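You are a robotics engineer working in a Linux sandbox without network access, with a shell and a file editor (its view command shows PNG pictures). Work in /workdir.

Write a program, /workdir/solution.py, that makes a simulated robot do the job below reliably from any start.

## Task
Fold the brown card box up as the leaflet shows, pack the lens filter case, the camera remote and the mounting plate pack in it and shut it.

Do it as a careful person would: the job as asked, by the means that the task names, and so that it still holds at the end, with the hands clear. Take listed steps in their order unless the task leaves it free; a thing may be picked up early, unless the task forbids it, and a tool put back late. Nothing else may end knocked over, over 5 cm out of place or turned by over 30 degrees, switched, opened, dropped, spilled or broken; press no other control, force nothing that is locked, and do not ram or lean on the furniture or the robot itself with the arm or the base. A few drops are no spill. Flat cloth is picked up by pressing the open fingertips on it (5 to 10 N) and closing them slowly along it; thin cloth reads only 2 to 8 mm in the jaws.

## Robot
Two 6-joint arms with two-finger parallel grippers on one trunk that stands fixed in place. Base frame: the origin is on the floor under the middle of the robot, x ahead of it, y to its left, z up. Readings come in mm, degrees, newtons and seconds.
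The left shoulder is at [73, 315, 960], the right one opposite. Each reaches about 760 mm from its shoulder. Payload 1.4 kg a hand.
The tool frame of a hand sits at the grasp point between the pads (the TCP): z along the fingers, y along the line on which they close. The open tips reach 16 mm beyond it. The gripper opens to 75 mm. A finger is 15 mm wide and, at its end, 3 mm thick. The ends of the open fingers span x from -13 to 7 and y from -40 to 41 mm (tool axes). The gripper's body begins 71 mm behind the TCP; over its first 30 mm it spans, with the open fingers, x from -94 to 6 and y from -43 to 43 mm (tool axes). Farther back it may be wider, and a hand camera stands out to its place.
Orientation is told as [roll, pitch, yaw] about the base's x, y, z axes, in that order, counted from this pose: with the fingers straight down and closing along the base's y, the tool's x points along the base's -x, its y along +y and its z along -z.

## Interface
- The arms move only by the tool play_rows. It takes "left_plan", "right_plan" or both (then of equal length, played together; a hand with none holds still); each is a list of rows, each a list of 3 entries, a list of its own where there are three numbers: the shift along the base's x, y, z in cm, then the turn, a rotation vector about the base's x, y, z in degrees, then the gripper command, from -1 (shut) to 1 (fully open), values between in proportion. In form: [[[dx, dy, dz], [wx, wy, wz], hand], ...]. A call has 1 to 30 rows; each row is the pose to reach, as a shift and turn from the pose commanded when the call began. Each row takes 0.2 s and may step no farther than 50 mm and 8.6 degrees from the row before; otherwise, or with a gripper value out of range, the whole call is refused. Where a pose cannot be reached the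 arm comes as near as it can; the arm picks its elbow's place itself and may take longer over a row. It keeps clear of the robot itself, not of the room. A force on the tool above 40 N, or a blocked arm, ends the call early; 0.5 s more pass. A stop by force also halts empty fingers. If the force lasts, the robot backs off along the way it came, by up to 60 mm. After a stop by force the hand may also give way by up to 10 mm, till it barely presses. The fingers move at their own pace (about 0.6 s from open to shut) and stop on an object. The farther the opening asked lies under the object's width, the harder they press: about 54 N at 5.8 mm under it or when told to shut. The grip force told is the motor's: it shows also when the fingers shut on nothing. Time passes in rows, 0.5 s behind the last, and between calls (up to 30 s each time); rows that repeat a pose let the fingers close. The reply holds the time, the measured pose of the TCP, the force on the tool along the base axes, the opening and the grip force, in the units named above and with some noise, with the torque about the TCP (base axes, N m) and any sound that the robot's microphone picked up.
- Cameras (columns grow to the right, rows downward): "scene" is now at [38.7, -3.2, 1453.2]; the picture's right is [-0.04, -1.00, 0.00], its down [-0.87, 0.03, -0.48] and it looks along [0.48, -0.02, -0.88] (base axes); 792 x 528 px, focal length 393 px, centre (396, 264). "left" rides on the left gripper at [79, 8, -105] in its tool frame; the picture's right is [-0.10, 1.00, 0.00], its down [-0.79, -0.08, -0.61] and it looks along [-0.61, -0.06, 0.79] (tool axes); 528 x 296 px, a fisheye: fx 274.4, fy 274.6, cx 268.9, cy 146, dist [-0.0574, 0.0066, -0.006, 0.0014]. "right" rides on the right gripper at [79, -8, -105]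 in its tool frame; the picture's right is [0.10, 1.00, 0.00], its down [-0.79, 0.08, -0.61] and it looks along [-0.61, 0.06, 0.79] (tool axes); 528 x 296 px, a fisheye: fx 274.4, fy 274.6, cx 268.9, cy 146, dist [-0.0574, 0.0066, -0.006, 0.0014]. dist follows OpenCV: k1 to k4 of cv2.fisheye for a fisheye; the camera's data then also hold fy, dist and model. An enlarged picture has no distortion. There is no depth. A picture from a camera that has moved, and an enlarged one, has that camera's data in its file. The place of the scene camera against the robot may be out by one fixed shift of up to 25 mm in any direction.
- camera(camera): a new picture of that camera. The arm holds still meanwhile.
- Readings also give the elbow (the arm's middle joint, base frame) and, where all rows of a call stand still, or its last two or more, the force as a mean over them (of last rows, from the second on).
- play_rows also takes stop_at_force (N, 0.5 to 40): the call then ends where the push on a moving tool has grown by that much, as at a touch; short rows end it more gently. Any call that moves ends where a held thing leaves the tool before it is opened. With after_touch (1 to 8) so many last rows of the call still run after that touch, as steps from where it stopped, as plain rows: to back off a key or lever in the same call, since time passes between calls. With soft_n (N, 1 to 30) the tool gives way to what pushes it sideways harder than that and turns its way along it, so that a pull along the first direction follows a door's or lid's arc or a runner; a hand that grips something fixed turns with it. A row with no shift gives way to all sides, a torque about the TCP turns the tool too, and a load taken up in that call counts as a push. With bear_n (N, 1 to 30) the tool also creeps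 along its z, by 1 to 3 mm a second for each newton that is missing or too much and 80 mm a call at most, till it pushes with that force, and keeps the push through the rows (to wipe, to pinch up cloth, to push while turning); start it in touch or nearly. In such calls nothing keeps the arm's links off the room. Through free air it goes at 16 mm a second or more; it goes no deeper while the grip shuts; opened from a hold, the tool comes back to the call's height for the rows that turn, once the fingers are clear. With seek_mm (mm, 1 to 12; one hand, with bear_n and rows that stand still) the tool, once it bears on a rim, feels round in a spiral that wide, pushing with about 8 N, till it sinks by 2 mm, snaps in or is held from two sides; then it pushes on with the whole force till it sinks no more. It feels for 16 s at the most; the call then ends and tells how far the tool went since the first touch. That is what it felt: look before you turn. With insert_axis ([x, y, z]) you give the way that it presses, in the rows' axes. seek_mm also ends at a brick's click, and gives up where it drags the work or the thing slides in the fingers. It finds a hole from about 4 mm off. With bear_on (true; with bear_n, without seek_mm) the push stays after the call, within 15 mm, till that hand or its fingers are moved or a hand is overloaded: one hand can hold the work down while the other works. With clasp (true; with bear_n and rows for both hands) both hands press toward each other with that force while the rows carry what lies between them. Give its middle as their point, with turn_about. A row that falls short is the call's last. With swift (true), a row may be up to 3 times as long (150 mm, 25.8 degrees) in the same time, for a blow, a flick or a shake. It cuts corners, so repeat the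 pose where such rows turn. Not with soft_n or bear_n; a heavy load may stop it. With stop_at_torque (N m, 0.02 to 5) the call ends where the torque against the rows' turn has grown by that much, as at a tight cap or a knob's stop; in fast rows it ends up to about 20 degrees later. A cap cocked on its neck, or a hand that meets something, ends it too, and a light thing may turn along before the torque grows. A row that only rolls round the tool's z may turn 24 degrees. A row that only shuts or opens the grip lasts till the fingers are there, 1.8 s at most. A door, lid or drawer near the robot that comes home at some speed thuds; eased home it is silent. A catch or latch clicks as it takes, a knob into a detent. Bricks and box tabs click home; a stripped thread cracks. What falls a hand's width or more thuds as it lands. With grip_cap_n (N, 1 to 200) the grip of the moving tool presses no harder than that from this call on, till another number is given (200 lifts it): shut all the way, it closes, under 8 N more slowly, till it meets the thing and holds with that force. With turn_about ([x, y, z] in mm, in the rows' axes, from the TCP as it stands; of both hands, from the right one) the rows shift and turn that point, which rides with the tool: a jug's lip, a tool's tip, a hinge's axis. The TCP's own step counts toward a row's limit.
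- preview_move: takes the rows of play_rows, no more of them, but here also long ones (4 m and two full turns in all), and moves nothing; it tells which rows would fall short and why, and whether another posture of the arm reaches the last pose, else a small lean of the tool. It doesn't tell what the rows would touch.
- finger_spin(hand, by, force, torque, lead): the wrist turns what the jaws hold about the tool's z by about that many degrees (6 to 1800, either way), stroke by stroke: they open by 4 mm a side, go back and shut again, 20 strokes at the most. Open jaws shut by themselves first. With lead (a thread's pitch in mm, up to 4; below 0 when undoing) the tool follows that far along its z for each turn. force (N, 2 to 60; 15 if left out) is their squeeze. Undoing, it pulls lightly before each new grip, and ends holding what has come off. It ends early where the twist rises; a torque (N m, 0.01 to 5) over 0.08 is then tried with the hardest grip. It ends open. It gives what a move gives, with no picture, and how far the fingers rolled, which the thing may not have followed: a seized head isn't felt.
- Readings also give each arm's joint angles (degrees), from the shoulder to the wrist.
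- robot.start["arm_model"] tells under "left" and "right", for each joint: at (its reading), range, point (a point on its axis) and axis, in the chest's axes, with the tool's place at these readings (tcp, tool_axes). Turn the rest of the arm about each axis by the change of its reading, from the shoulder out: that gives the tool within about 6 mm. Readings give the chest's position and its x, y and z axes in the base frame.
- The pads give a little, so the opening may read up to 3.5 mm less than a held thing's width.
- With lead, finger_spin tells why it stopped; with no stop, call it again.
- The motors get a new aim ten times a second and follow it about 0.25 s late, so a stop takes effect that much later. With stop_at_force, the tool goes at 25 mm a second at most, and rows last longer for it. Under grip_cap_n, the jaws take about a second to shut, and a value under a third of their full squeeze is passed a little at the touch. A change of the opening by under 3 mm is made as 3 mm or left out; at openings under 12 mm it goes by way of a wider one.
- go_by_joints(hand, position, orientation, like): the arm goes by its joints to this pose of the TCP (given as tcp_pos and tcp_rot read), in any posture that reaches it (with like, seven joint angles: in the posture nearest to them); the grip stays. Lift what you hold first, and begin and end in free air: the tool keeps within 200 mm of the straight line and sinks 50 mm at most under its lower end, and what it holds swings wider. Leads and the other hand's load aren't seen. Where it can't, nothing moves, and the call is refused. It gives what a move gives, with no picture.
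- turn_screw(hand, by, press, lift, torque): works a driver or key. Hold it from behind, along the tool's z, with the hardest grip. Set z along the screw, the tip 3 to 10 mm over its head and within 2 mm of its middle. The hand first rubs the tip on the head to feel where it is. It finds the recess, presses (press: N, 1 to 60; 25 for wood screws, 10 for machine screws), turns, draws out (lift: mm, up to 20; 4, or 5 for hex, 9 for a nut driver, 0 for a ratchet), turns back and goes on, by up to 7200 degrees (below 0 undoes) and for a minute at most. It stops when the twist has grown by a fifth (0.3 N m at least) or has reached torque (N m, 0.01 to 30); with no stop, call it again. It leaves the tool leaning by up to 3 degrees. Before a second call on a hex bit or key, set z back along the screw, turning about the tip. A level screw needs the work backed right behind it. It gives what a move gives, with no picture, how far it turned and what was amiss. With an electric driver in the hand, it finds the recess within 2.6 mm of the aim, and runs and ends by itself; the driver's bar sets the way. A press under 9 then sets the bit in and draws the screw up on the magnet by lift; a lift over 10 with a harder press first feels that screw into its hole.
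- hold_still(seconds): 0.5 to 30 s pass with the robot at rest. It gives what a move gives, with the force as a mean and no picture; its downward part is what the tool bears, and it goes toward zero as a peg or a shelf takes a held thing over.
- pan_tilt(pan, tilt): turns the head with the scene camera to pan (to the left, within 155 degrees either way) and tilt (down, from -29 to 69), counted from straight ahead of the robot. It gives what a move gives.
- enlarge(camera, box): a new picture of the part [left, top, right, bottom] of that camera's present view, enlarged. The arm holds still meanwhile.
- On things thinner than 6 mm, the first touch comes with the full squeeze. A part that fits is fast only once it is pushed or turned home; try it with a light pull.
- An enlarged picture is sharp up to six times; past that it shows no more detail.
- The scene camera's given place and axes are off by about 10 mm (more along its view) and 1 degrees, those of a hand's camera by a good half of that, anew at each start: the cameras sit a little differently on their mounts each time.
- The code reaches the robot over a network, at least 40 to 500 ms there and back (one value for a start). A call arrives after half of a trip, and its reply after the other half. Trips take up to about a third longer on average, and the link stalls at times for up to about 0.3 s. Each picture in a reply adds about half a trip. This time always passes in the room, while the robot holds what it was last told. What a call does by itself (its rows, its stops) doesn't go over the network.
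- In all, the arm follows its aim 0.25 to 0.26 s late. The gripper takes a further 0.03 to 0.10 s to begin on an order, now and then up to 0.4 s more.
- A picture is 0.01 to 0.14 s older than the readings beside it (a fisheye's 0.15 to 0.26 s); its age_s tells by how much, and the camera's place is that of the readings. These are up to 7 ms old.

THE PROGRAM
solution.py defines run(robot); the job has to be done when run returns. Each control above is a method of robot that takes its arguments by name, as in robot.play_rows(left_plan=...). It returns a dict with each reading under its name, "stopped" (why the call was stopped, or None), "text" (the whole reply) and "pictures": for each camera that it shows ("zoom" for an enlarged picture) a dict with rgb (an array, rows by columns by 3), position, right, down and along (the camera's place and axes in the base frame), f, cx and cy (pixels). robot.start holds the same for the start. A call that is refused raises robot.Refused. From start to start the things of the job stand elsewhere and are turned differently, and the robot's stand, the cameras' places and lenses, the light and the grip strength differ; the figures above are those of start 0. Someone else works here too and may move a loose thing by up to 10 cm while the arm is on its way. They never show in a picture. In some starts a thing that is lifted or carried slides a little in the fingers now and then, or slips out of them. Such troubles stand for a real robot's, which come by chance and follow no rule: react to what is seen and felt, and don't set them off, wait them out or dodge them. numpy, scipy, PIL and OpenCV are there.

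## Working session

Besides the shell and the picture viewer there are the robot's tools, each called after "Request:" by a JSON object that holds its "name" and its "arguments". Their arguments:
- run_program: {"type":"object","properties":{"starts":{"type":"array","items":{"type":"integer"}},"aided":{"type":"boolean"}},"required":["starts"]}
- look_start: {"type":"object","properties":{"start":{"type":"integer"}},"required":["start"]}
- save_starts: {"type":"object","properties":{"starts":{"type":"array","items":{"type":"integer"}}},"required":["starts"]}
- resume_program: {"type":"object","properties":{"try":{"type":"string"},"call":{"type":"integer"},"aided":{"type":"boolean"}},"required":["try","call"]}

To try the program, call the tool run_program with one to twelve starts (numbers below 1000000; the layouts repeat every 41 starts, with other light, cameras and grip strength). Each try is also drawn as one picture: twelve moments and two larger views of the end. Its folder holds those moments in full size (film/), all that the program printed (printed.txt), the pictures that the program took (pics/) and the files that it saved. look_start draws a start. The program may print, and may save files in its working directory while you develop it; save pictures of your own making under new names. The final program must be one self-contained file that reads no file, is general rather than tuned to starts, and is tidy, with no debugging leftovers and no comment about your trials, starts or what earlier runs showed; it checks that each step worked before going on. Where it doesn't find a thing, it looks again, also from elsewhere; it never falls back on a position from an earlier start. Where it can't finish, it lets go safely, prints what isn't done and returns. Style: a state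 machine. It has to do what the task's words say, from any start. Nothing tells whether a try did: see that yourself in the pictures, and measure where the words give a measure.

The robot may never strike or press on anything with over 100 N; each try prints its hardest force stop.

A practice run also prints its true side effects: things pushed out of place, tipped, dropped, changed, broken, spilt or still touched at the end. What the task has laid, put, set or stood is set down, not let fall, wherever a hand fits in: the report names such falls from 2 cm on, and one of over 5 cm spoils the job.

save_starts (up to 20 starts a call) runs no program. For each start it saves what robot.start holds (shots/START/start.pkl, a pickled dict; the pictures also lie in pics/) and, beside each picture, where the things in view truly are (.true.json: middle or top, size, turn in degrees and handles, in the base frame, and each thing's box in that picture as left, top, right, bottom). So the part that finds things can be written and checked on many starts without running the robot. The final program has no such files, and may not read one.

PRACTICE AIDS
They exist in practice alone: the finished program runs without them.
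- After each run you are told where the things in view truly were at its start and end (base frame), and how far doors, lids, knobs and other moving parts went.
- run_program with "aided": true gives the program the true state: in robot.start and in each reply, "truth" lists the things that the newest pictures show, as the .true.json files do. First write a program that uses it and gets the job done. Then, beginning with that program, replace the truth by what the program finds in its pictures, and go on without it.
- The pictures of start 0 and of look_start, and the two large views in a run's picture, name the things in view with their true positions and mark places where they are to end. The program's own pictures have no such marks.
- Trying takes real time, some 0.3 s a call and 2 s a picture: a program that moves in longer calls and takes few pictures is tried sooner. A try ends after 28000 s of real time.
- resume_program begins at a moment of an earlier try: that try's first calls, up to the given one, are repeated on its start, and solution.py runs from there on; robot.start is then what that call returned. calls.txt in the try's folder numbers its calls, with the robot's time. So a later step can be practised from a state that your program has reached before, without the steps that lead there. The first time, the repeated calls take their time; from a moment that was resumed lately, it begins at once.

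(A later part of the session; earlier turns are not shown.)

View /workdir/view/mont0.png

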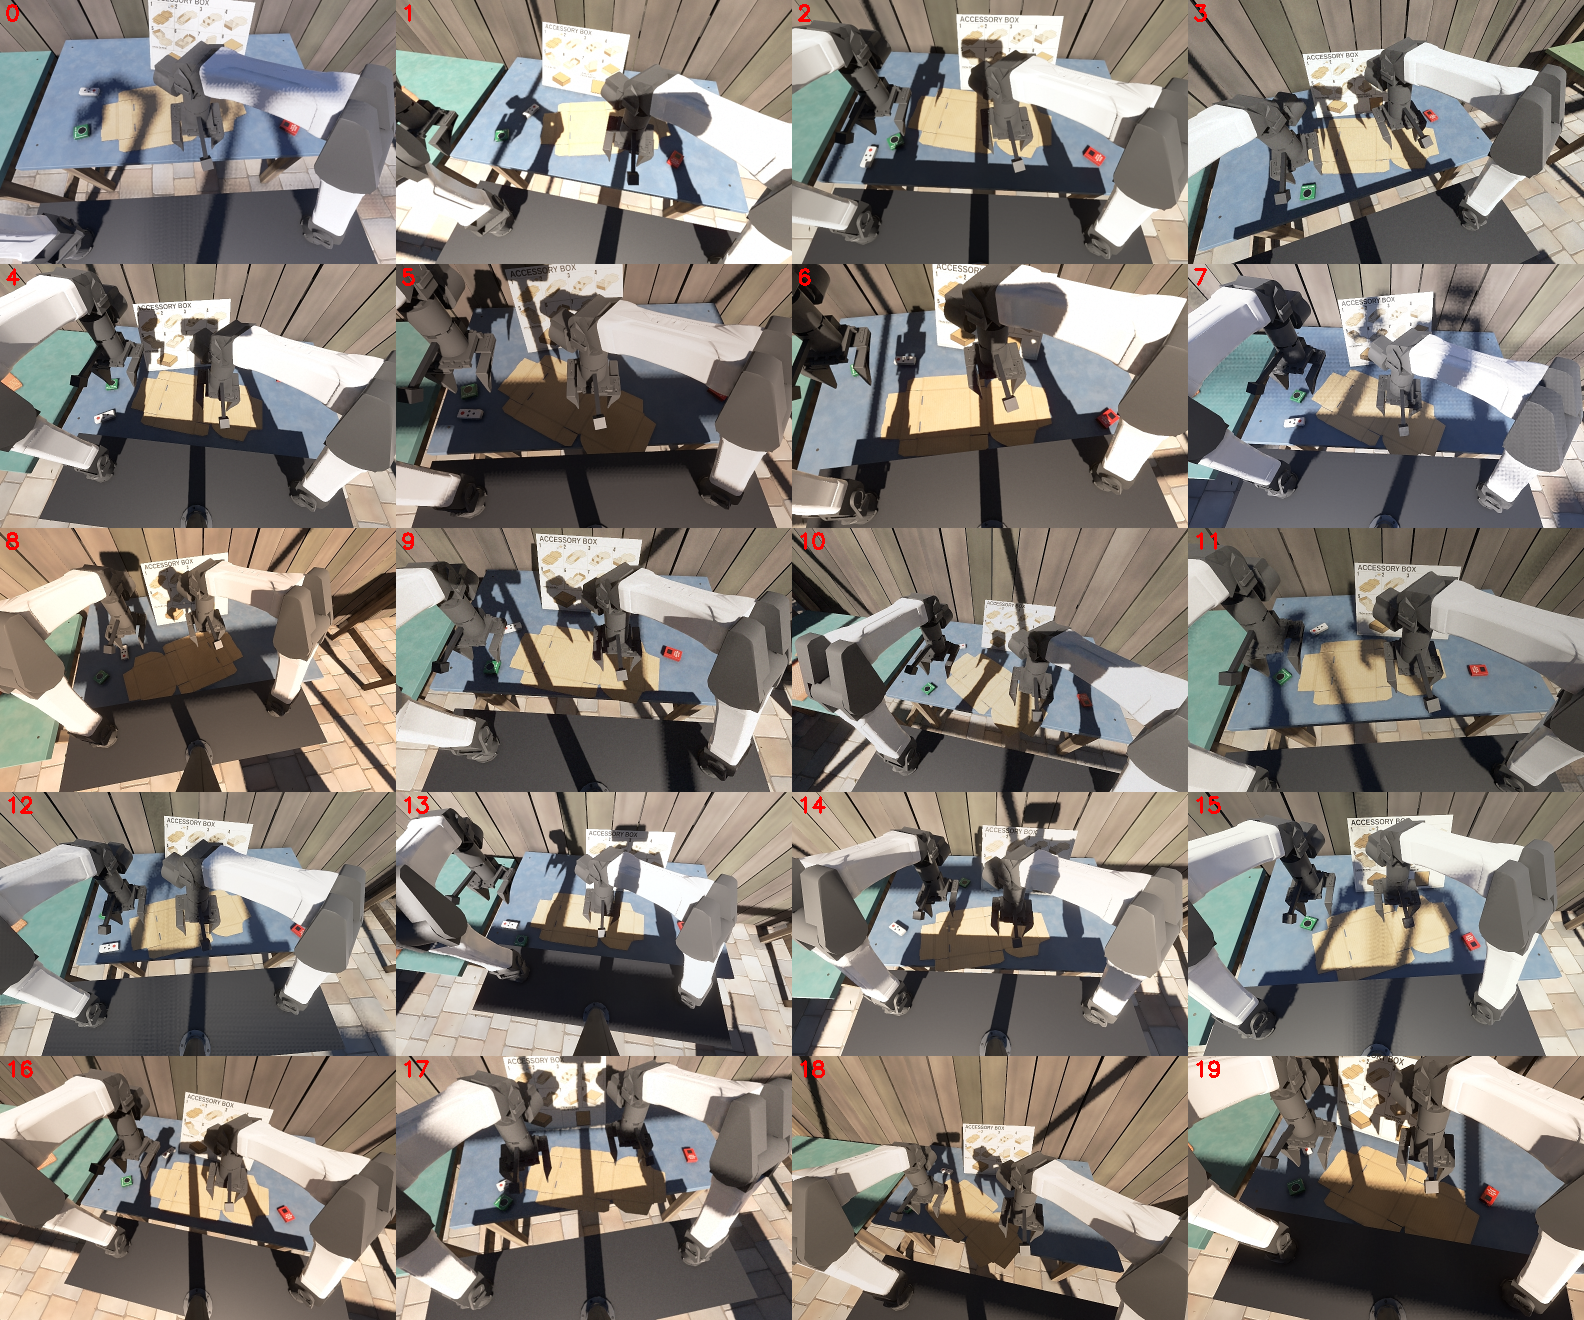

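View /workdir/view/mont1.png

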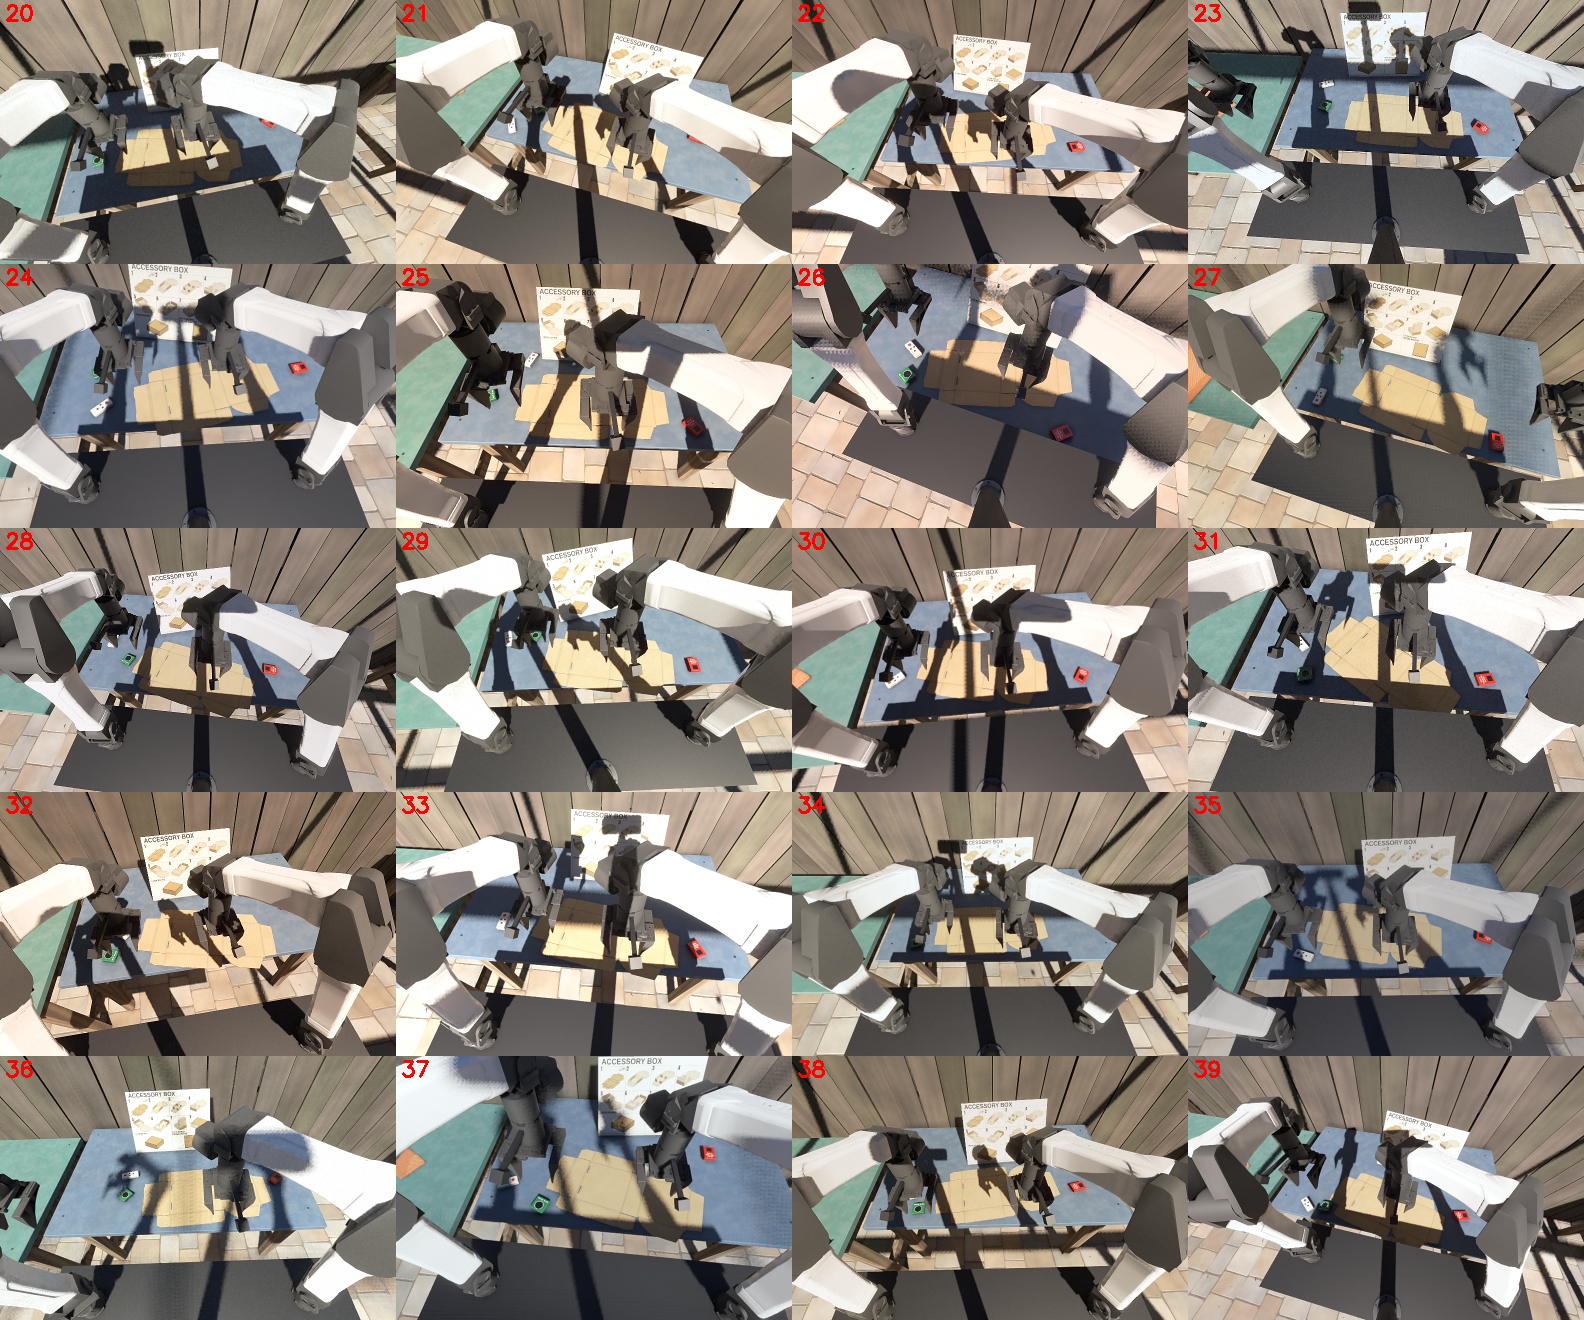

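```bash
cd /workdir; cat > solution.py <<'E'
import numpy as np
def run(robot):
    s=robot.start
    r=robot.go_by_joints(hand='right',position=[250,-520,1000],orientation=[0,0,0])
    print(r['text'])
    r=robot.pan_tilt(pan=0,tilt=52)
    print(r['text'], r['pictures'].keys())
    r=robot.camera(camera='scene')
    print(r['text'])
    print(r.get('truth'))
    p=r['pictures']['scene']
    def pr(P):
        d=np.array(P)-p['position']
        return p['cx']+p['f']*d@p['right']/(d@p['along']),p['cy']+p['f']*d@p['down']/(d@p['along'])
    u,v=pr([760,-20,830])
    for b in ([u-130,v-110,u+130,v+80],[u-115,v-100,u+15,v-10],[u-15,v-100,u+115,v-10],[u-115,v-30,u+15,v+60],[u-15,v-30,u+115,v+60]):
        r=robot.enlarge(camera='scene',box=[int(x) for x in b])
        print(r['text'])
    u,v=pr([525,90,741])
    for b in ([u-170,v-110,u+170,v+110],[u-160,v-70,u+20,v+70],[u-10,v-70,u+170,v+70]):
        r=robot.enlarge(camera='scene',box=[int(x) for x in b])
        print(r['text'])
E
```

```text
(no output)
```

Request:
{"name": "run_program", "arguments": {"starts": [0], "aided": true}}

```text
start 0: the program ran to its end; ended at 7 s after 11 calls; force stops 0; side effects: none; picture: runs/004_start0/film.png
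truly, at the start (base frame, mm): brown card box middle [519.0, 156.0, 741.0], turned -172.0 degrees; lens filter case middle [445.0, 439.0, 748.0], turned -167.0 degrees; brown card box inside top [519.0, 154.0, 743.0], turned -172.0 degrees; camera remote middle [647.0, 448.0, 748.0], turned 176.0 degrees; mounting plate pack middle [424.0, -384.0, 748.0], turned 142.0 degrees; brown card box right back ear middle [416.0, 22.0, 741.0], turned to 0.0 degrees (shut 90.0, open 0.0); brown card box right side middle [399.0, 139.0, 741.0], turned to -0.0 degrees (shut 90.0, open 0.0); brown card box right lid wing middle [444.0, -98.0, 741.0], turned to 0.0 degrees (shut 90.0, open 0.0); brown card box back wall middle [536.0, 36.0, 741.0], turned to -0.0 degrees (shut 90.0, open 0.0); brown card box right front ear middle [382.0, 255.0, 741.0], turned to -0.0 degrees (shut 90.0, open 0.0); brown card box lid middle [552.0, -79.0, 741.0], turned to 0.0 degrees (shut 90.0, open 0.0); brown card box lid flap middle [568.0, -189.0, 741.0], turned to 0.0 degrees (shut 90.0, open 0.0); brown card box inner wall middle [492.0, 341.0, 741.0], turned to -0.0 degrees (shut 90.0, open 0.0); brown card box front wall middle [501.0, 276.0, 741.0], turned to -0.0 degrees (shut 90.0, open 0.0); brown card box wall top middle [497.0, 309.0, 741.0], turned to -0.0 degrees (shut 90.0, open 0.0); brown card box left back ear middle [655.0, 57.0, 741.0], turned to 0.0 degrees (shut 90.0, open 0.0)
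truly, at the end (base frame, mm): brown card box middle [519.0, 156.0, 741.0], turned -172.0 degrees; lens filter case middle [445.0, 439.0, 748.0], turned -167.0 degrees; brown card box inside top [519.0, 154.0, 743.0], turned -172.0 degrees; camera remote middle [647.0, 448.0, 748.0], turned 176.0 degrees; mounting plate pack middle [424.0, -384.0, 748.0], turned 142.0 degrees; brown card box right front ear middle [382.0, 255.0, 741.0], turned to -0.0 degrees (shut 90.0, open 0.0); brown card box inner wall middle [492.0, 341.0, 741.0], turned to -0.0 degrees (shut 90.0, open 0.0); brown card box wall top middle [497.0, 309.0, 741.0], turned to -0.0 degrees (shut 90.0, open 0.0)
truly, parts that move: brown card box right back ear turns from 90 (shut) to 0 (open) degrees: 0 at the start, 0 to 0 on the way, 0 at the end; brown card box right side turns from 90 (shut) to 0 (open) degrees: -0 at the start, -0 to -0 on the way, -0 at the end; brown card box right lid wing turns from 90 (shut) to 0 (open) degrees: 0 at the start, 0 to 0 on the way, 0 at the end; brown card box back wall turns from 90 (shut) to 0 (open) degrees: -0 at the start, -0 to -0 on the way, -0 at the end; brown card box right front ear turns from 90 (shut) to 0 (open) degrees: -0 at the start, -0 to -0 on the way, -0 at the end; brown card box lid turns from 90 (shut) to 0 (open) degrees: 0 at the start, 0 to 0 on the way, 0 at the end; brown card box lid flap turns from 90 (shut) to 0 (open) degrees: 0 at the start, 0 to 0 on the way, 0 at the end; brown card box inner wall turns from 90 (shut) to 0 (open) degrees: -0 at the start, -0 to -0 on the way, -0 at the end
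1.0, -0.0002, 0.0], [0.0002, 1.0, 0.0], [0.0, 0.0, 1.0]]
head pan, tilt: [-2.2, 61.1]
clock: 3.2
left_tcp_pos: [202.6, 516.9, 989.3]
left_tcp_rot: [0.9, 0.4, 0.0]
left_ft_force: [0.6, -0.1, 0.9]
left_ft_torque: [-0.01, -0.01, 0.01]
left_opening: 75.1
left_grasp_force: 0.1
left_joint angles: [-48.8, 2.6, 0.0, 99.9, 77.1, 90.8, -48.8]
left_elbow: [80.9, 323.9, 1224.0]
right_tcp_pos: [251.2, -522.9, 998.5]
right_tcp_rot: [-0.3, 0.2, 0.0]
right_ft_force: [1.0, -0.5, -0.1]
right_ft_torque: [-0.03, 0.01, -0.01]
right_opening: 75.1
right_grasp_force: 0.0
right_joint angles: [-43.2, 11.5, 0.0, 87.7, 80.7, 90.4, -43.2]
right_elbow: [113.0, -350.0, 1219.2]
chest position: [0.1, -0.1, 960.1]
chest axes: [[1.0, 0.0, 0.0], [0.0, 1.0, 0.0], [0.0, 0.0, 1.0]]
head pan, tilt: [0.0, 51.9] dict_keys([])
taken
[{'name': 'brown card box', 'centre': [519.0, 156.0, 741.0], 'size': [183.0, 183.0, 3.0], 'yaw': -172.0, 'tilt': 0, 'foot_top_z': [740.0, 743.0]}, {'name': 'lens filter case', 'centre': [445.0, 439.0, 748.0], 'size': [54.0, 54.0, 16.0], 'yaw': -167.0, 'tilt': 0, 'foot_top_z': [740.0, 756.0]}, {'name': 'brown card box inside', 'top': [519.0, 154.0, 743.0], 'size': [156.0, 146.0], 'yaw': -172.0}, {'name': 'camera remote', 'centre': [647.0, 448.0, 748.0], 'size': [34.0, 82.0, 16.0], 'yaw': 176.0, 'tilt': 0, 'foot_top_z': [740.0, 756.0]}, {'name': 'mounting plate pack', 'centre': [424.0, -384.0, 748.0], 'size': [44.0, 66.0, 16.0], 'yaw': 142.0, 'tilt': 0, 'foot_top_z': [740.0, 756.0]}, {'name': 'brown card box right front ear', 'centre': [382.0, 255.0, 741.0], 'handles': [[383.0, 278.0, 741.0]], 'moves': 'turns', 'axis': [0.99, 0.14, 0.0], 'pivot': [386.0, 226.0, 741.0], 'now': -0.0, 'shut_open': [90.0, 0.0]}, {'name': 'brown card box inner wall', 'centre': [492.0, 341.0, 741.0], 'handles':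 [[489.0, 362.0, 741.0]], 'moves': 'turns', 'axis': [0.99, 0.14, 0.0], 'pivot': [496.0, 312.0, 741.0], 'now': -0.0, 'shut_open': [90.0, 0.0]}, {'name': 'brown card box wall top', 'centre': [497.0, 309.0, 741.0], 'moves': 'turns', 'axis': [0.99, 0.14, 0.0], 'pivot': [497.0, 305.0, 741.0], 'now': -0.0, 'shut_open': [90.0, 0.0]}]
2.78 times; it has an f, cx and cy of its own
5.87 times; it has an f, cx and cy of its own
5.87 times; it has an f, cx and cy of its own
5.87 times; it has an f, cx and cy of its own
5.87 times; it has an f, cx and cy of its own
2.33 times; it has an f, cx and cy of its own
3.77 times; it has an f, cx and cy of its own
3.77 times; it has an f, cx and cy of its own
```

```bash
cd /workdir; ls runs/004_start0 runs/004_start0/*/; cat runs/004_start0/calls.txt; head -c 1500 runs/004_start0/printed.txt
```

```text
runs/004_start0:
calls.txt
film
film.png
pics
printed.txt
solution.py

runs/004_start0/film/:
00_0s.png
01_0s.png
02_0s.png
03_3s.png
04_3s.png
05_3s.png
06_3s.png
07_3s.png
08_3s.png
09_7s.png
10_7s.png
11_7s.png

runs/004_start0/pics/:
000_left.json
000_left.png
000_right.json
000_right.png
000_scene.json
000_scene.png
003_scene.json
003_scene.png
004_zoom.json
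004_zoom.png
005_zoom.json
005_zoom.png
006_zoom.json
006_zoom.png
007_zoom.json
007_zoom.png
008_zoom.json
008_zoom.png
009_zoom.json
009_zoom.png
010_zoom.json
010_zoom.png
011_zoom.json
011_zoom.png
1 1.9 s go_by_joints
2 3.2 s pan_tilt
3 3.4 s camera
4 3.8 s enlarge
5 4.2 s enlarge
6 4.6 s enlarge
7 4.9 s enlarge
8 5.3 s enlarge
9 5.7 s enlarge
10 6.0 s enlarge
11 6.4 s enlarge
clock: 1.9
left_tcp_pos: [202.6, 516.9, 989.3]
left_tcp_rot: [0.9, 0.4, 0.0]
left_ft_force: [0.3, -0.1, 0.6]
left_ft_torque: [0.0, 0.02, 0.03]
left_opening: 75.1
left_grasp_force: 0.2
left_joint angles: [-48.8, 2.6, 0.0, 99.9, 77.1, 90.8, -48.8]
left_elbow: [80.9, 323.9, 1224.0]
right_tcp_pos: [251.5, -522.8, 998.7]
right_tcp_rot: [-0.5, 0.3, 0.2]
right_ft_force: [1.3, -1.5, 1.4]
right_ft_torque: [-0.04, 0.02, 0.01]
right_opening: 75.1
right_grasp_force: 0.1
right_joint angles: [-43.1, 11.4, 0.0, 87.7, 80.7, 90.5, -43.2]
right_elbow: [113.0, -349.0, 1219.1]
chest position: [0.1, -0.1, 960.1]
chest axes: [[1.0, -0.0002, 0.0], [0.0002, 1.0, 0.0], [0.0, 0.0, 1.0]]
head pan, tilt: [-2.2, 61.1]
clock: 3.2
left_tcp_pos: [202.6, 516.9, 989.3]
left_tcp_rot: [0.9, 0.4, 0.0]
left_ft_force: [0.6, -0.1, 0.9]
left_ft_torque: [-0.01, -0.01, 0.01]
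left_opening: 75.1
left_grasp_force: 0.1
left_joint angles: [-48.8, 2.6, 0.0, 99.9, 77.1, 90.8, -48.8]
left_elbow: [80.9, 323.9, 1224.0]
right_tcp_pos: [251.2, -522.9, 998.5]
right_tcp_rot: [-0.3, 0.2, 0.0]
right_ft_force: [1.0, -0.5, -0.1]
right_ft_torque: [-0.03, 0.01, -0.01]
right_opening: 75.1
right_grasp_force: 0.0
right_joint angles: [-43.2, 11.5, 0.0, 87.7, 80.7, 90.4, -43.2]
right_elbow: [113.0, -350.0, 1219.2]
chest position: [0.1, -0.1, 960.1]
chest axes: [[1.0, 0.0, 0.0], [0.0, 1.0, 0.0], [0.0, 0.0, 1.0]]
head pan, tilt: [0.0, 51.9] dict_keys([])
taken
[{'name': 'brown card box', 'centre': [519.0, 156.0, 741.0], 'size': [183.0, 183.0, 3
```

View /workdir/runs/004_start0/pics/004_zoom.png

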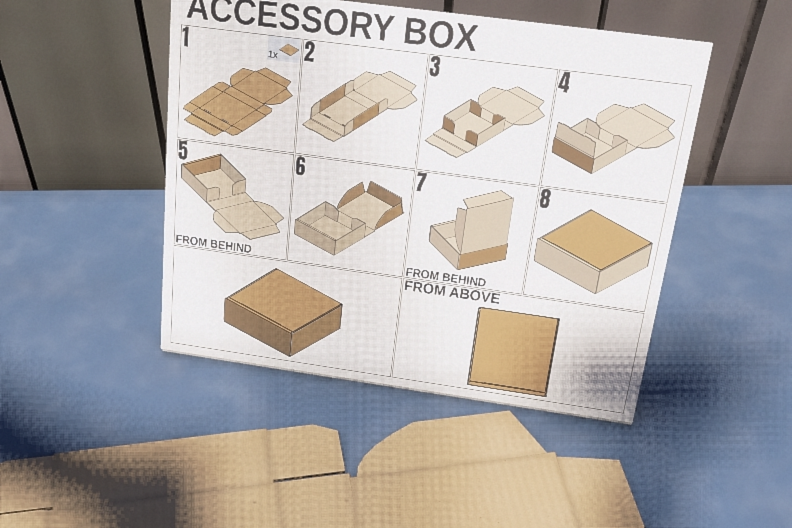

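View /workdir/runs/004_start0/pics/009_zoom.png

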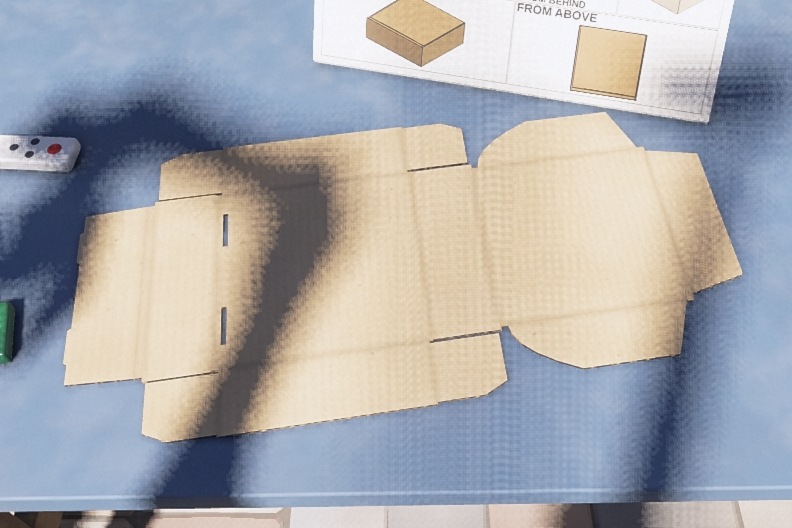

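View /workdir/runs/004_start0/film.png

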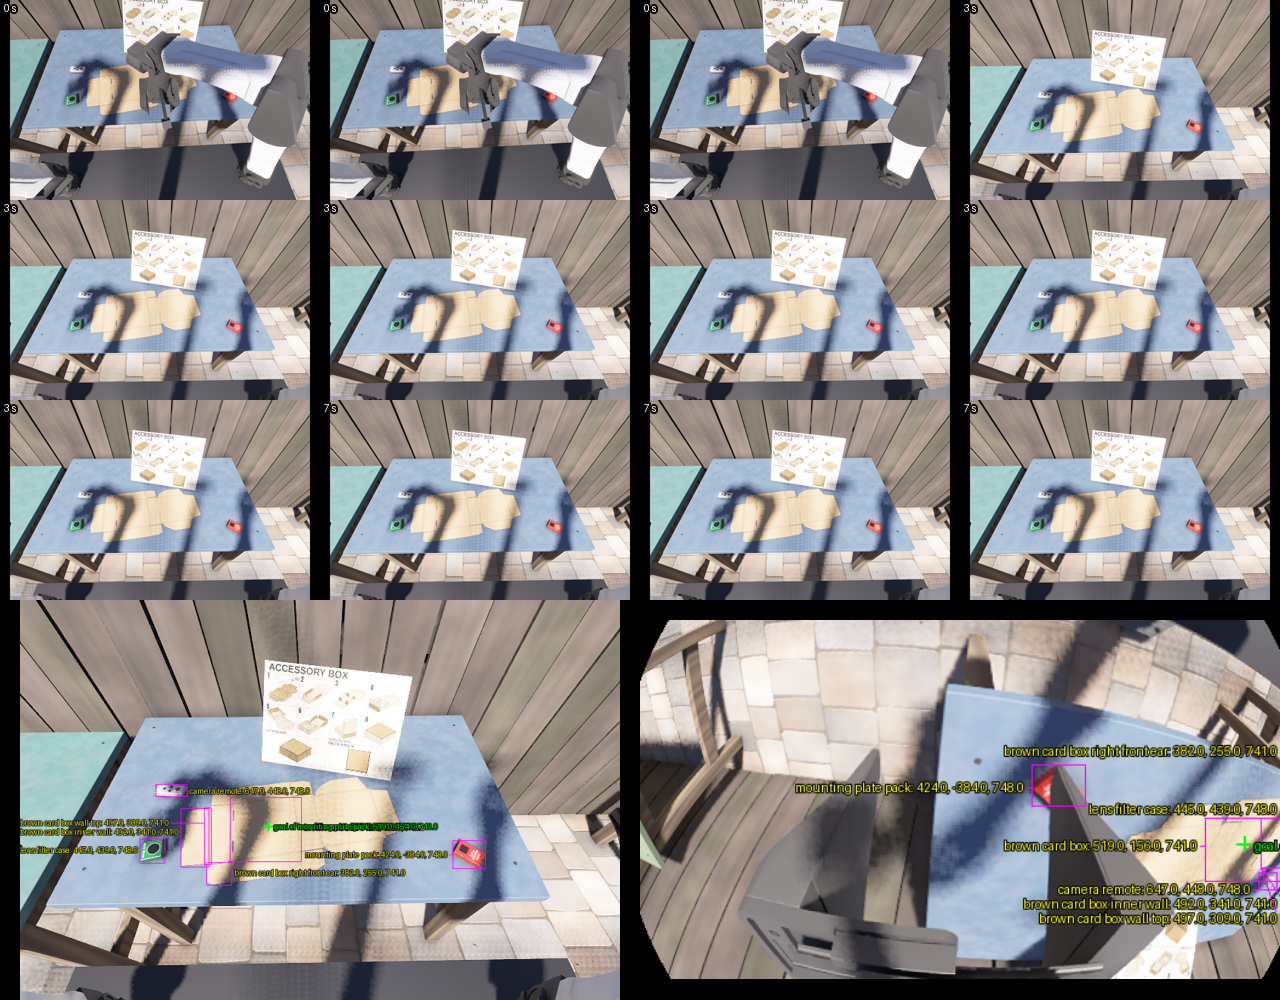

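```bash
cd /workdir; python3 -c "
import cv2,numpy as np
a=[cv2.imread(f'runs/004_start0/pics/00{i}_zoom.png') for i in (5,6,7,8)]
print([x.shape for x in a])
cv2.imwrite('view/leaf.png',np.vstack([np.hstack(a[:2]),np.hstack(a[2:])]))
"
```

```text
[(528, 792, 3), (528, 792, 3), (528, 792, 3), (528, 792, 3)]
```

View /workdir/view/leaf.png

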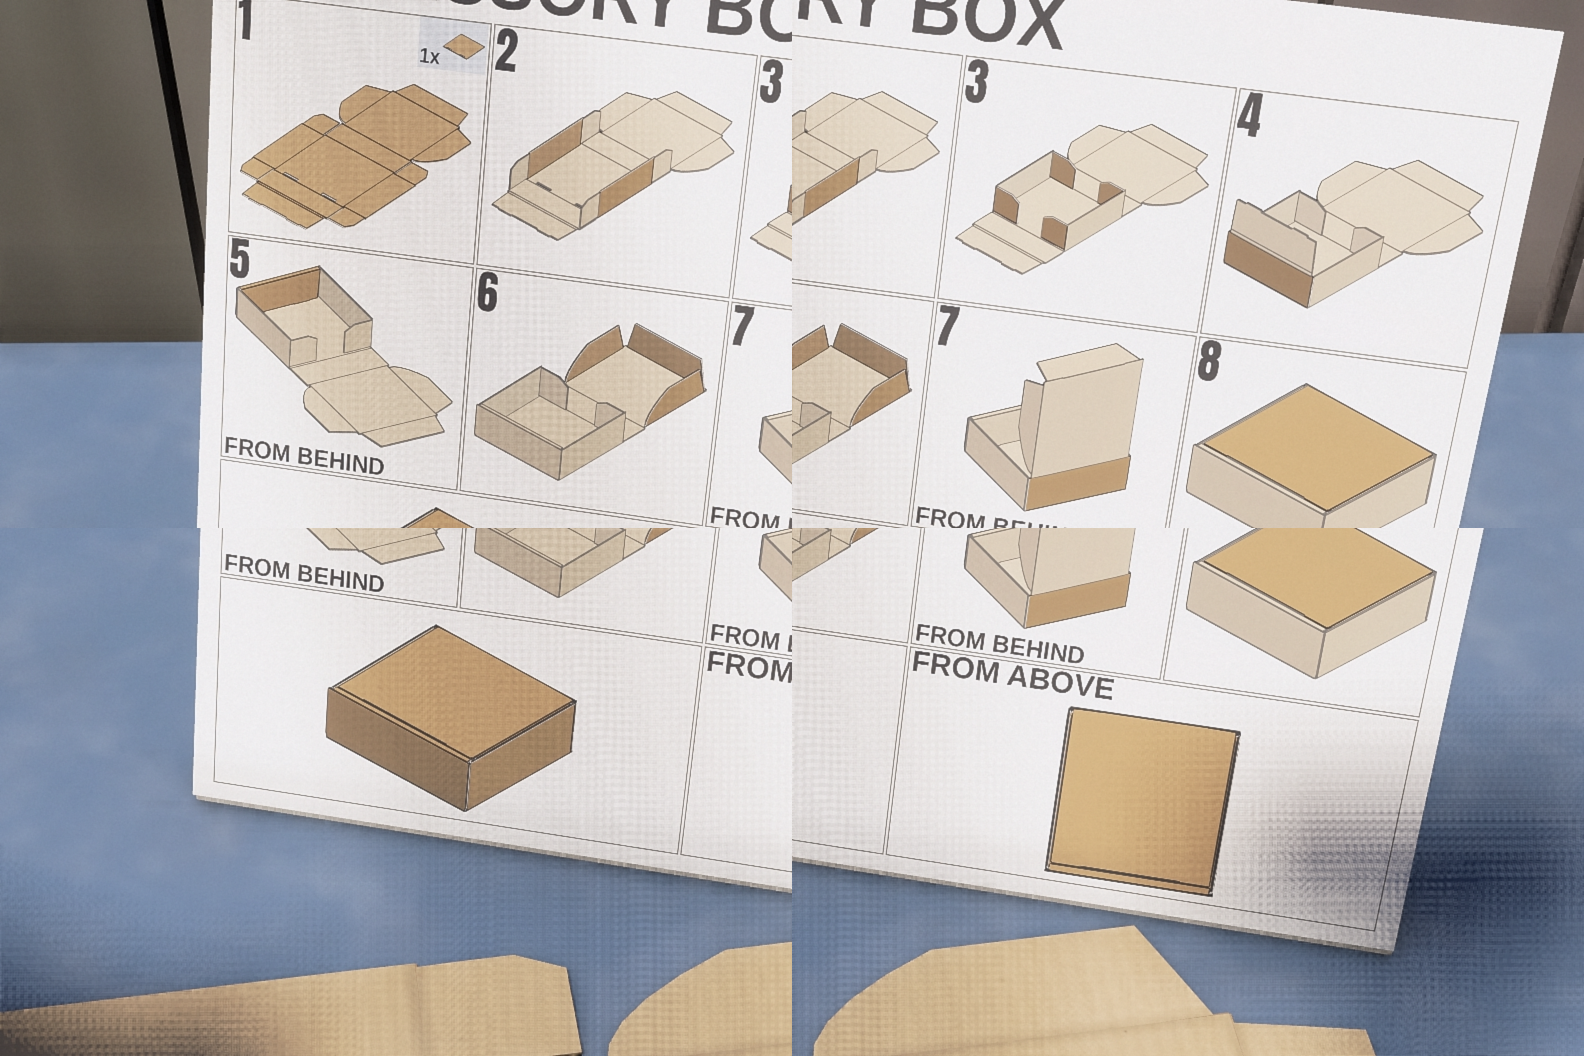

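```bash
cd /workdir; cat > tools/geom.py <<'E'
import json,numpy as np,collections
acc=collections.defaultdict(list)
for s in range(40):
    T={}
    for c in ['scene','left','right']:
        for t in json.load(open(f'shots/{s}/pics/000_{c}.true.json'))['things']: T.setdefault(t['name'],t)
    b=T['brown card box'];c=np.array(b['centre']);a=np.radians(b['yaw'])
    if 'brown card box lid flap' in T and 'brown card box inner wall' in T:
        d=np.array(T['brown card box lid flap']['centre'])-T['brown card box inner wall']['centre']
        a=np.arctan2(d[1],d[0])-np.pi/2
    else: continue
    R=np.array([[np.cos(a),np.sin(a),0],[-np.sin(a),np.cos(a),0],[0,0,1]])
    for n,t in T.items():
        if 'pivot' in t:
            acc[n].append(np.r_[R@(np.array(t['pivot'])-c),R@(np.array(t['centre'])-c),R@t['axis'],R@(np.array(t['handles'][0])-c) if 'handles' in t else [0,0,0],t['now']])
np.set_printoptions(precision=1,suppress=True,linewidth=200)
for n,v in sorted(acc.items()): print(n[15:].ljust(18),len(v),np.mean(v,0))
E
python3 tools/geom.py
cat > tools/rect.py <<'E'
import json,numpy as np,cv2,sys
def load(f):
    p=json.load(open(f+'.json'));p={k:(np.array(v) if isinstance(v,list) else v) for k,v in p.items()};p['bgr']=cv2.imread(f+'.png');return p
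def proj(p,P):
    d=P-p['position'];z=d@p['along']
    return np.stack([p['cx']+p['f']*(d@p['right'])/z,p['cy']+p['f']*(d@p['down'])/z],-1)
if __name__=='__main__':
    a=np.radians(-171.85);c=np.array([519,156,743.])
    ex=np.array([np.cos(a),np.sin(a),0]);ey=np.array([-np.sin(a),np.cos(a),0])
    S=2.4
    Y,X=np.meshgrid(np.arange(-250,410,1/S),np.arange(-180,180,1/S))
    P=c+X[...,None]*ex+Y[...,None]*ey
    out=None
    for i in ('009','010','011'):
        p=load(f'runs/004_start0/pics/{i}_zoom');uv=proj(p,P).astype(np.float32)
        im=cv2.remap(p['bgr'],uv[...,0],uv[...,1],cv2.INTER_CUBIC)
        out=im if out is None else np.where(((uv[...,0]>2)&(uv[...,0]<788)&(uv[...,1]>2)&(uv[...,1]<525))[...,None],im,out)
    for y in range(-250,410,50): cv2.line(out,(int((y+250)*S),0),(int((y+250)*S),12),(0,0,255));cv2.putText(out,str(y),(int((y+250)*S),25),0,.4,(0,0,255))
    for x in range(-150,180,50): cv2.line(out,(0,int((x+180)*S)),(12,int((x+180)*S)),(0,0,255));cv2.putText(out,str(x),(12,int((x+180)*S)),0,.4,(0,0,255))
    cv2.imwrite('view/rect.png',out)
E
python3 tools/rect.py
```

```text
back wall          22 [  0.1  91.6   0.    0.1 121.3   0.    1.   -0.    0.    0.    0.    0.    0. ]
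front wall         22 [   0.   -91.6    0.    -0.1 -121.1    0.    -1.     0.     0.     0.     0.     0.     0. ]
inner wall         23 [  -0.1 -157.3    0.     0.  -186.5    0.    -1.     0.     0.    -0.  -207.6    0.     0. ]
left back ear      9 [-121.9   88.5    0.  -121.1  117.6    0.     1.    -0.     0.  -109.4  140.3    0.     0. ]
left front ear     7 [-121.8  -88.3    0.  -121.2 -117.5    0.    -1.     0.     0.  -109.6 -140.2    0.     0. ]
left lid wing      9 [ -86.8  237.2    0.  -110.1  241.1    0.     0.     1.     0.  -130.1  255.2    0.     0. ]
left side          1 [ -91.6   -0.3    0.  -121.2    0.1    0.     0.     1.     0.     0.     0.     0.     0. ]
lid                23 [  0.1 150.7   0.   -0.  237.4   0.    1.   -0.    0.    0.    0.    0.    0. ]
lid flap           23 [ -0.  323.7   0.    0.  348.7   0.    1.   -0.    0.    0.1 366.7   0.    0. ]
right back ear     22 [121.7  88.4   0.  121.1 117.8   0.    1.   -0.    0.  116.8 140.3   0.    0. ]
right front ear    23 [ 121.6  -88.1    0.   120.9 -117.6    0.    -1.     0.     0.   116.7 -140.2    0.     0. ]
right lid wing     23 [ 87.  237.4   0.  110.3 241.2   0.   -0.   -1.    0.  130.  255.2   0.    0. ]
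right side         22 [ 91.6  -0.1   0.  121.2   0.1   0.   -0.   -1.    0.    0.    0.    0.    0. ]
wall top           23 [  -0.2 -150.5    0.    -0.  -154.1    0.    -1.     0.     0.     0.     0.     0.     0. ]
```

View /workdir/view/rect.png

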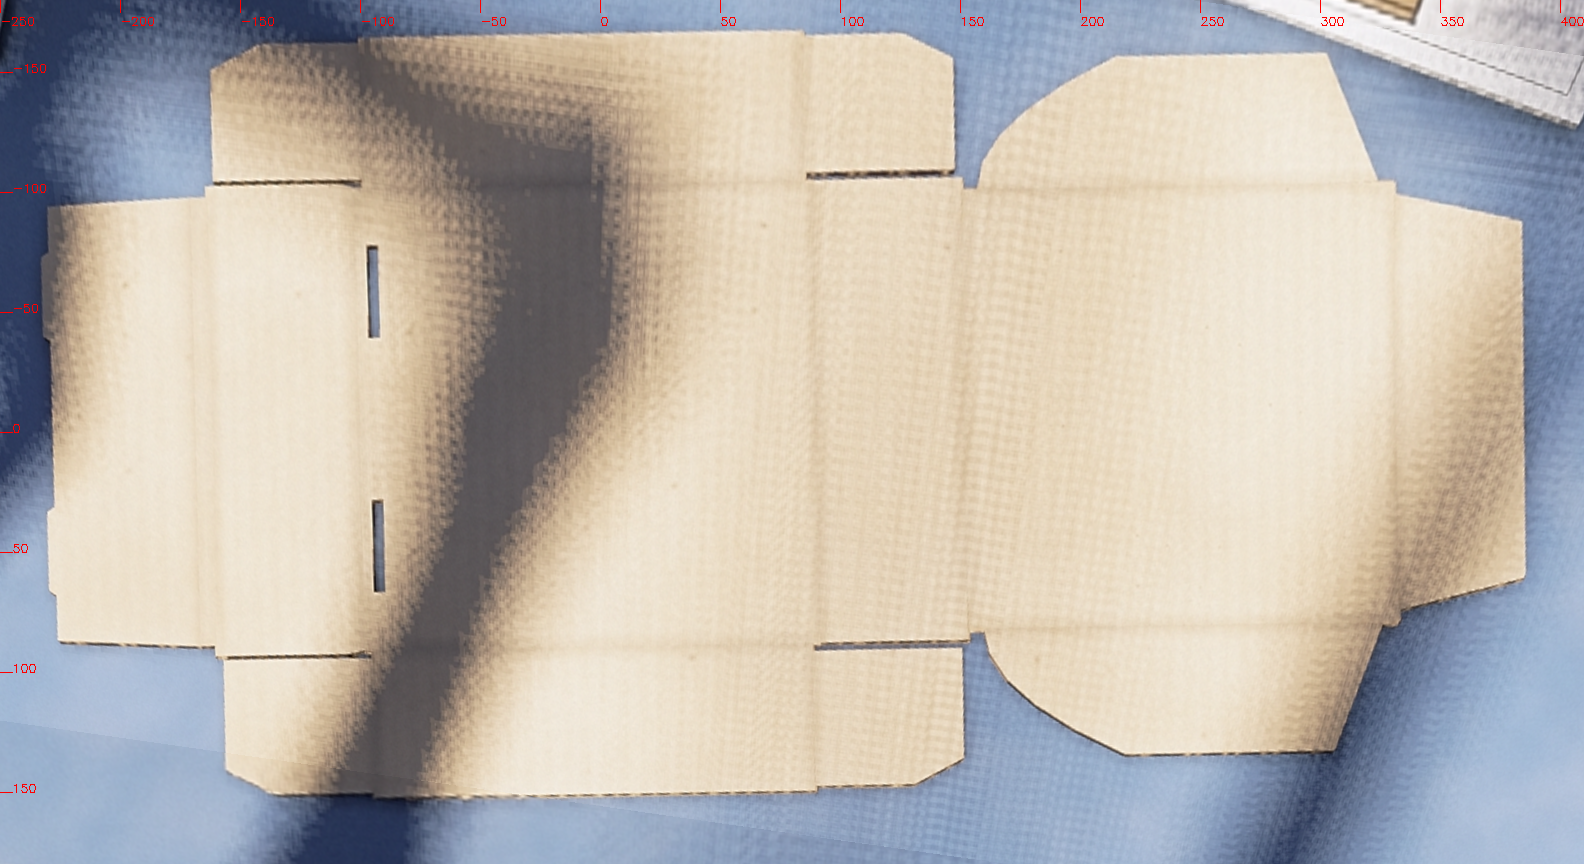

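```bash
cd /workdir; mkdir -p dev; cat > dev/lib0.py <<'E'
import numpy as np, cv2, pickle
from scipy.spatial.transform import Rotation as Rot, Slerp
np.set_printoptions(precision=1,suppress=True,linewidth=200)
R0=np.diag([-1.,1,-1])
def rpy(r,p,y): return Rot.from_euler('xyz',[r,p,y],degrees=True).as_matrix()@R0
def torpy(R): return Rot.from_matrix(R@R0).as_euler('xyz',degrees=True)
def rot(ax,deg):
    ax=np.array(ax,float); return Rot.from_rotvec(ax/np.linalg.norm(ax)*np.radians(deg)).as_matrix()
def A(*x): return np.array(x,float)
class Rig:
    def __init__(s,robot):
        s.r=robot; s.last=robot.start; s.n=0
        s.cmd={h:[s.pos(h),s.R(h),s.last[h+'_opening']/37.5-1] for h in('left','right')}
        for h in s.cmd: s.cmd[h][2]=float(np.clip(s.cmd[h][2],-1,1))
    def pos(s,h): return np.array(s.last[h+'_tcp_pos'],float)
    def R(s,h): return rpy(*s.last[h+'_tcp_rot'])
    def F(s,h): return np.array(s.last[h+'_ft_force'],float)
    def call(s,name,**k):
        r=getattr(s.r,name)(**k); s.n+=1
        if 'left_tcp_pos' in r: s.last=r
        return r
    def joints(s,h,p,R,**k):
        r=s.call('go_by_joints',hand=h,position=[float(x) for x in p],orientation=[float(x) for x in torpy(R)],**k)
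        s.cmd[h][0]=np.array(p,float); s.cmd[h][1]=R
    def move(s,step=30,turn=7,hold=0,**k):
        W={h:k.pop(h) for h in('left','right') if h in k}
        n=max(len(w) for w in W.values())
        cur={h:list(s.cmd[h]) for h in W}; rows={h:[] for h in W}
        for i in range(n):
            nx={}
            m=1
            for h,w in W.items():
                t=list(w[min(i,len(w)-1)])+[None]*2
                t=[cur[h][j] if t[j] is None else t[j] for j in range(3)]; t[0]=np.array(t[0],float); nx[h]=t
                m=max(m,int(np.ceil(np.linalg.norm(t[0]-cur[h][0])/step-1e-6)),int(np.ceil(np.degrees(Rot.from_matrix(t[1]@cur[h][1].T).magnitude())/turn-1e-6)))
            for h in W:
                rv=Rot.from_matrix(nx[h][1]@cur[h][1].T).as_rotvec()
                for j in range(1,m+1):
                    f=j/m; rows[h].append([cur[h][0]+(nx[h][0]-cur[h][0])*f,Rot.from_rotvec(rv*f).as_matrix()@cur[h][1],nx[h][2]])
                cur[h]=nx[h]
        for h in W: rows[h]+=[rows[h][-1]]*hold
        N=len(rows[h])
        for a in range(0,N,30):
            kw={}
            for h in W:
                p0,Rc,_=s.cmd[h]
                kw[h+'_plan']=[[((p-p0)/10).tolist(),np.degrees(Rot.from_matrix(R@Rc.T).as_rotvec()).tolist(),float(g)] for p,R,g in rows[h][a:a+30]]
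            r=s.call('play_rows',**kw,**k)
            if r['stopped']:
                print('STOP',r['stopped'])
                for h in W: s.cmd[h]=[s.pos(h),s.R(h),rows[h][a][2]]
                return r
            for h in W: s.cmd[h]=list(rows[h][a:a+30][-1])
        return r
    def show(s,h,tag=''):
        print(s.n,tag,h,'cmd',s.cmd[h][0],'pos',s.pos(h),'d',s.pos(h)-s.cmd[h][0],'rot',A(*s.last[h+'_tcp_rot']),'F',s.F(h),'op',s.last[h+'_opening'])
    def zoom(s,P,w):
        if not hasattr(s,'scene'): s.scene=s.call('camera',camera='scene')['pictures']['scene']
        p=s.scene; d=np.array(P)-p['position']; z=d@p['along']
        u,v=p['cx']+p['f']*d@p['right']/z,p['cy']+p['f']*d@p['down']/z
        hw=w/2*p['f']/z
        return s.call('enlarge',camera='scene',box=[int(u-hw),int(v-hw*2/3),int(u+hw),int(v+hw*2/3)])
def angles(r):
    return {t['name'][15:]:t['now'] for t in r.get('truth',[]) if 'now' in t}
E
cat > dev/e1.py <<'E'
def run(robot):
    g=Rig(robot)
    g.call('pan_tilt',pan=0,tilt=58)
    g.joints('left',[250,520,1000],rpy(0,0,0))
    r=g.move(right=[([330,0,1000],rpy(0,0,0),1)])
    print(r['text'],r['pictures'].keys(),r.keys())
    g.zoom([370,0,1060],400)
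    g.joints('right',[400,0,950],rpy(90,0,0))
    g.show('right'); print(g.last['right_joint angles'])
    g.zoom([420,-60,950],330)
    g.move(right=[(None,None,-1)],hold=3)
    g.joints('right',[400,0,950],rpy(0,-90,90))
    g.show('right'); print(g.last['right_joint angles'])
    g.zoom([400,-60,950],330)
    g.call('camera',camera='right')
    g.move(right=[(None,None,1)],hold=3)
    g.zoom([400,-60,950],330)
    g.call('camera',camera='right')
    g.joints('right',[400,-100,850],rpy(0,0,0))
    g.move(right=[(None,None,-1)],hold=3); g.show('right')
    for z in (800,780,770,765,760,755,750,745,740,735,730,735,740,745,750,755,760,765,770,780):
        g.move(right=[([400,-100,z],)]); g.show('right')
    r=g.move(right=[([400,-100,730],)],step=4,stop_at_force=5); print(r['text'])
    g.move(right=[(None,)]); g.show('right')
    g.move(right=[(g.cmd['right'][0]+[0,0,50],)]); g.show('right')
E
cat dev/lib0.py dev/e1.py > solution.py
```

```text
(no output)
```

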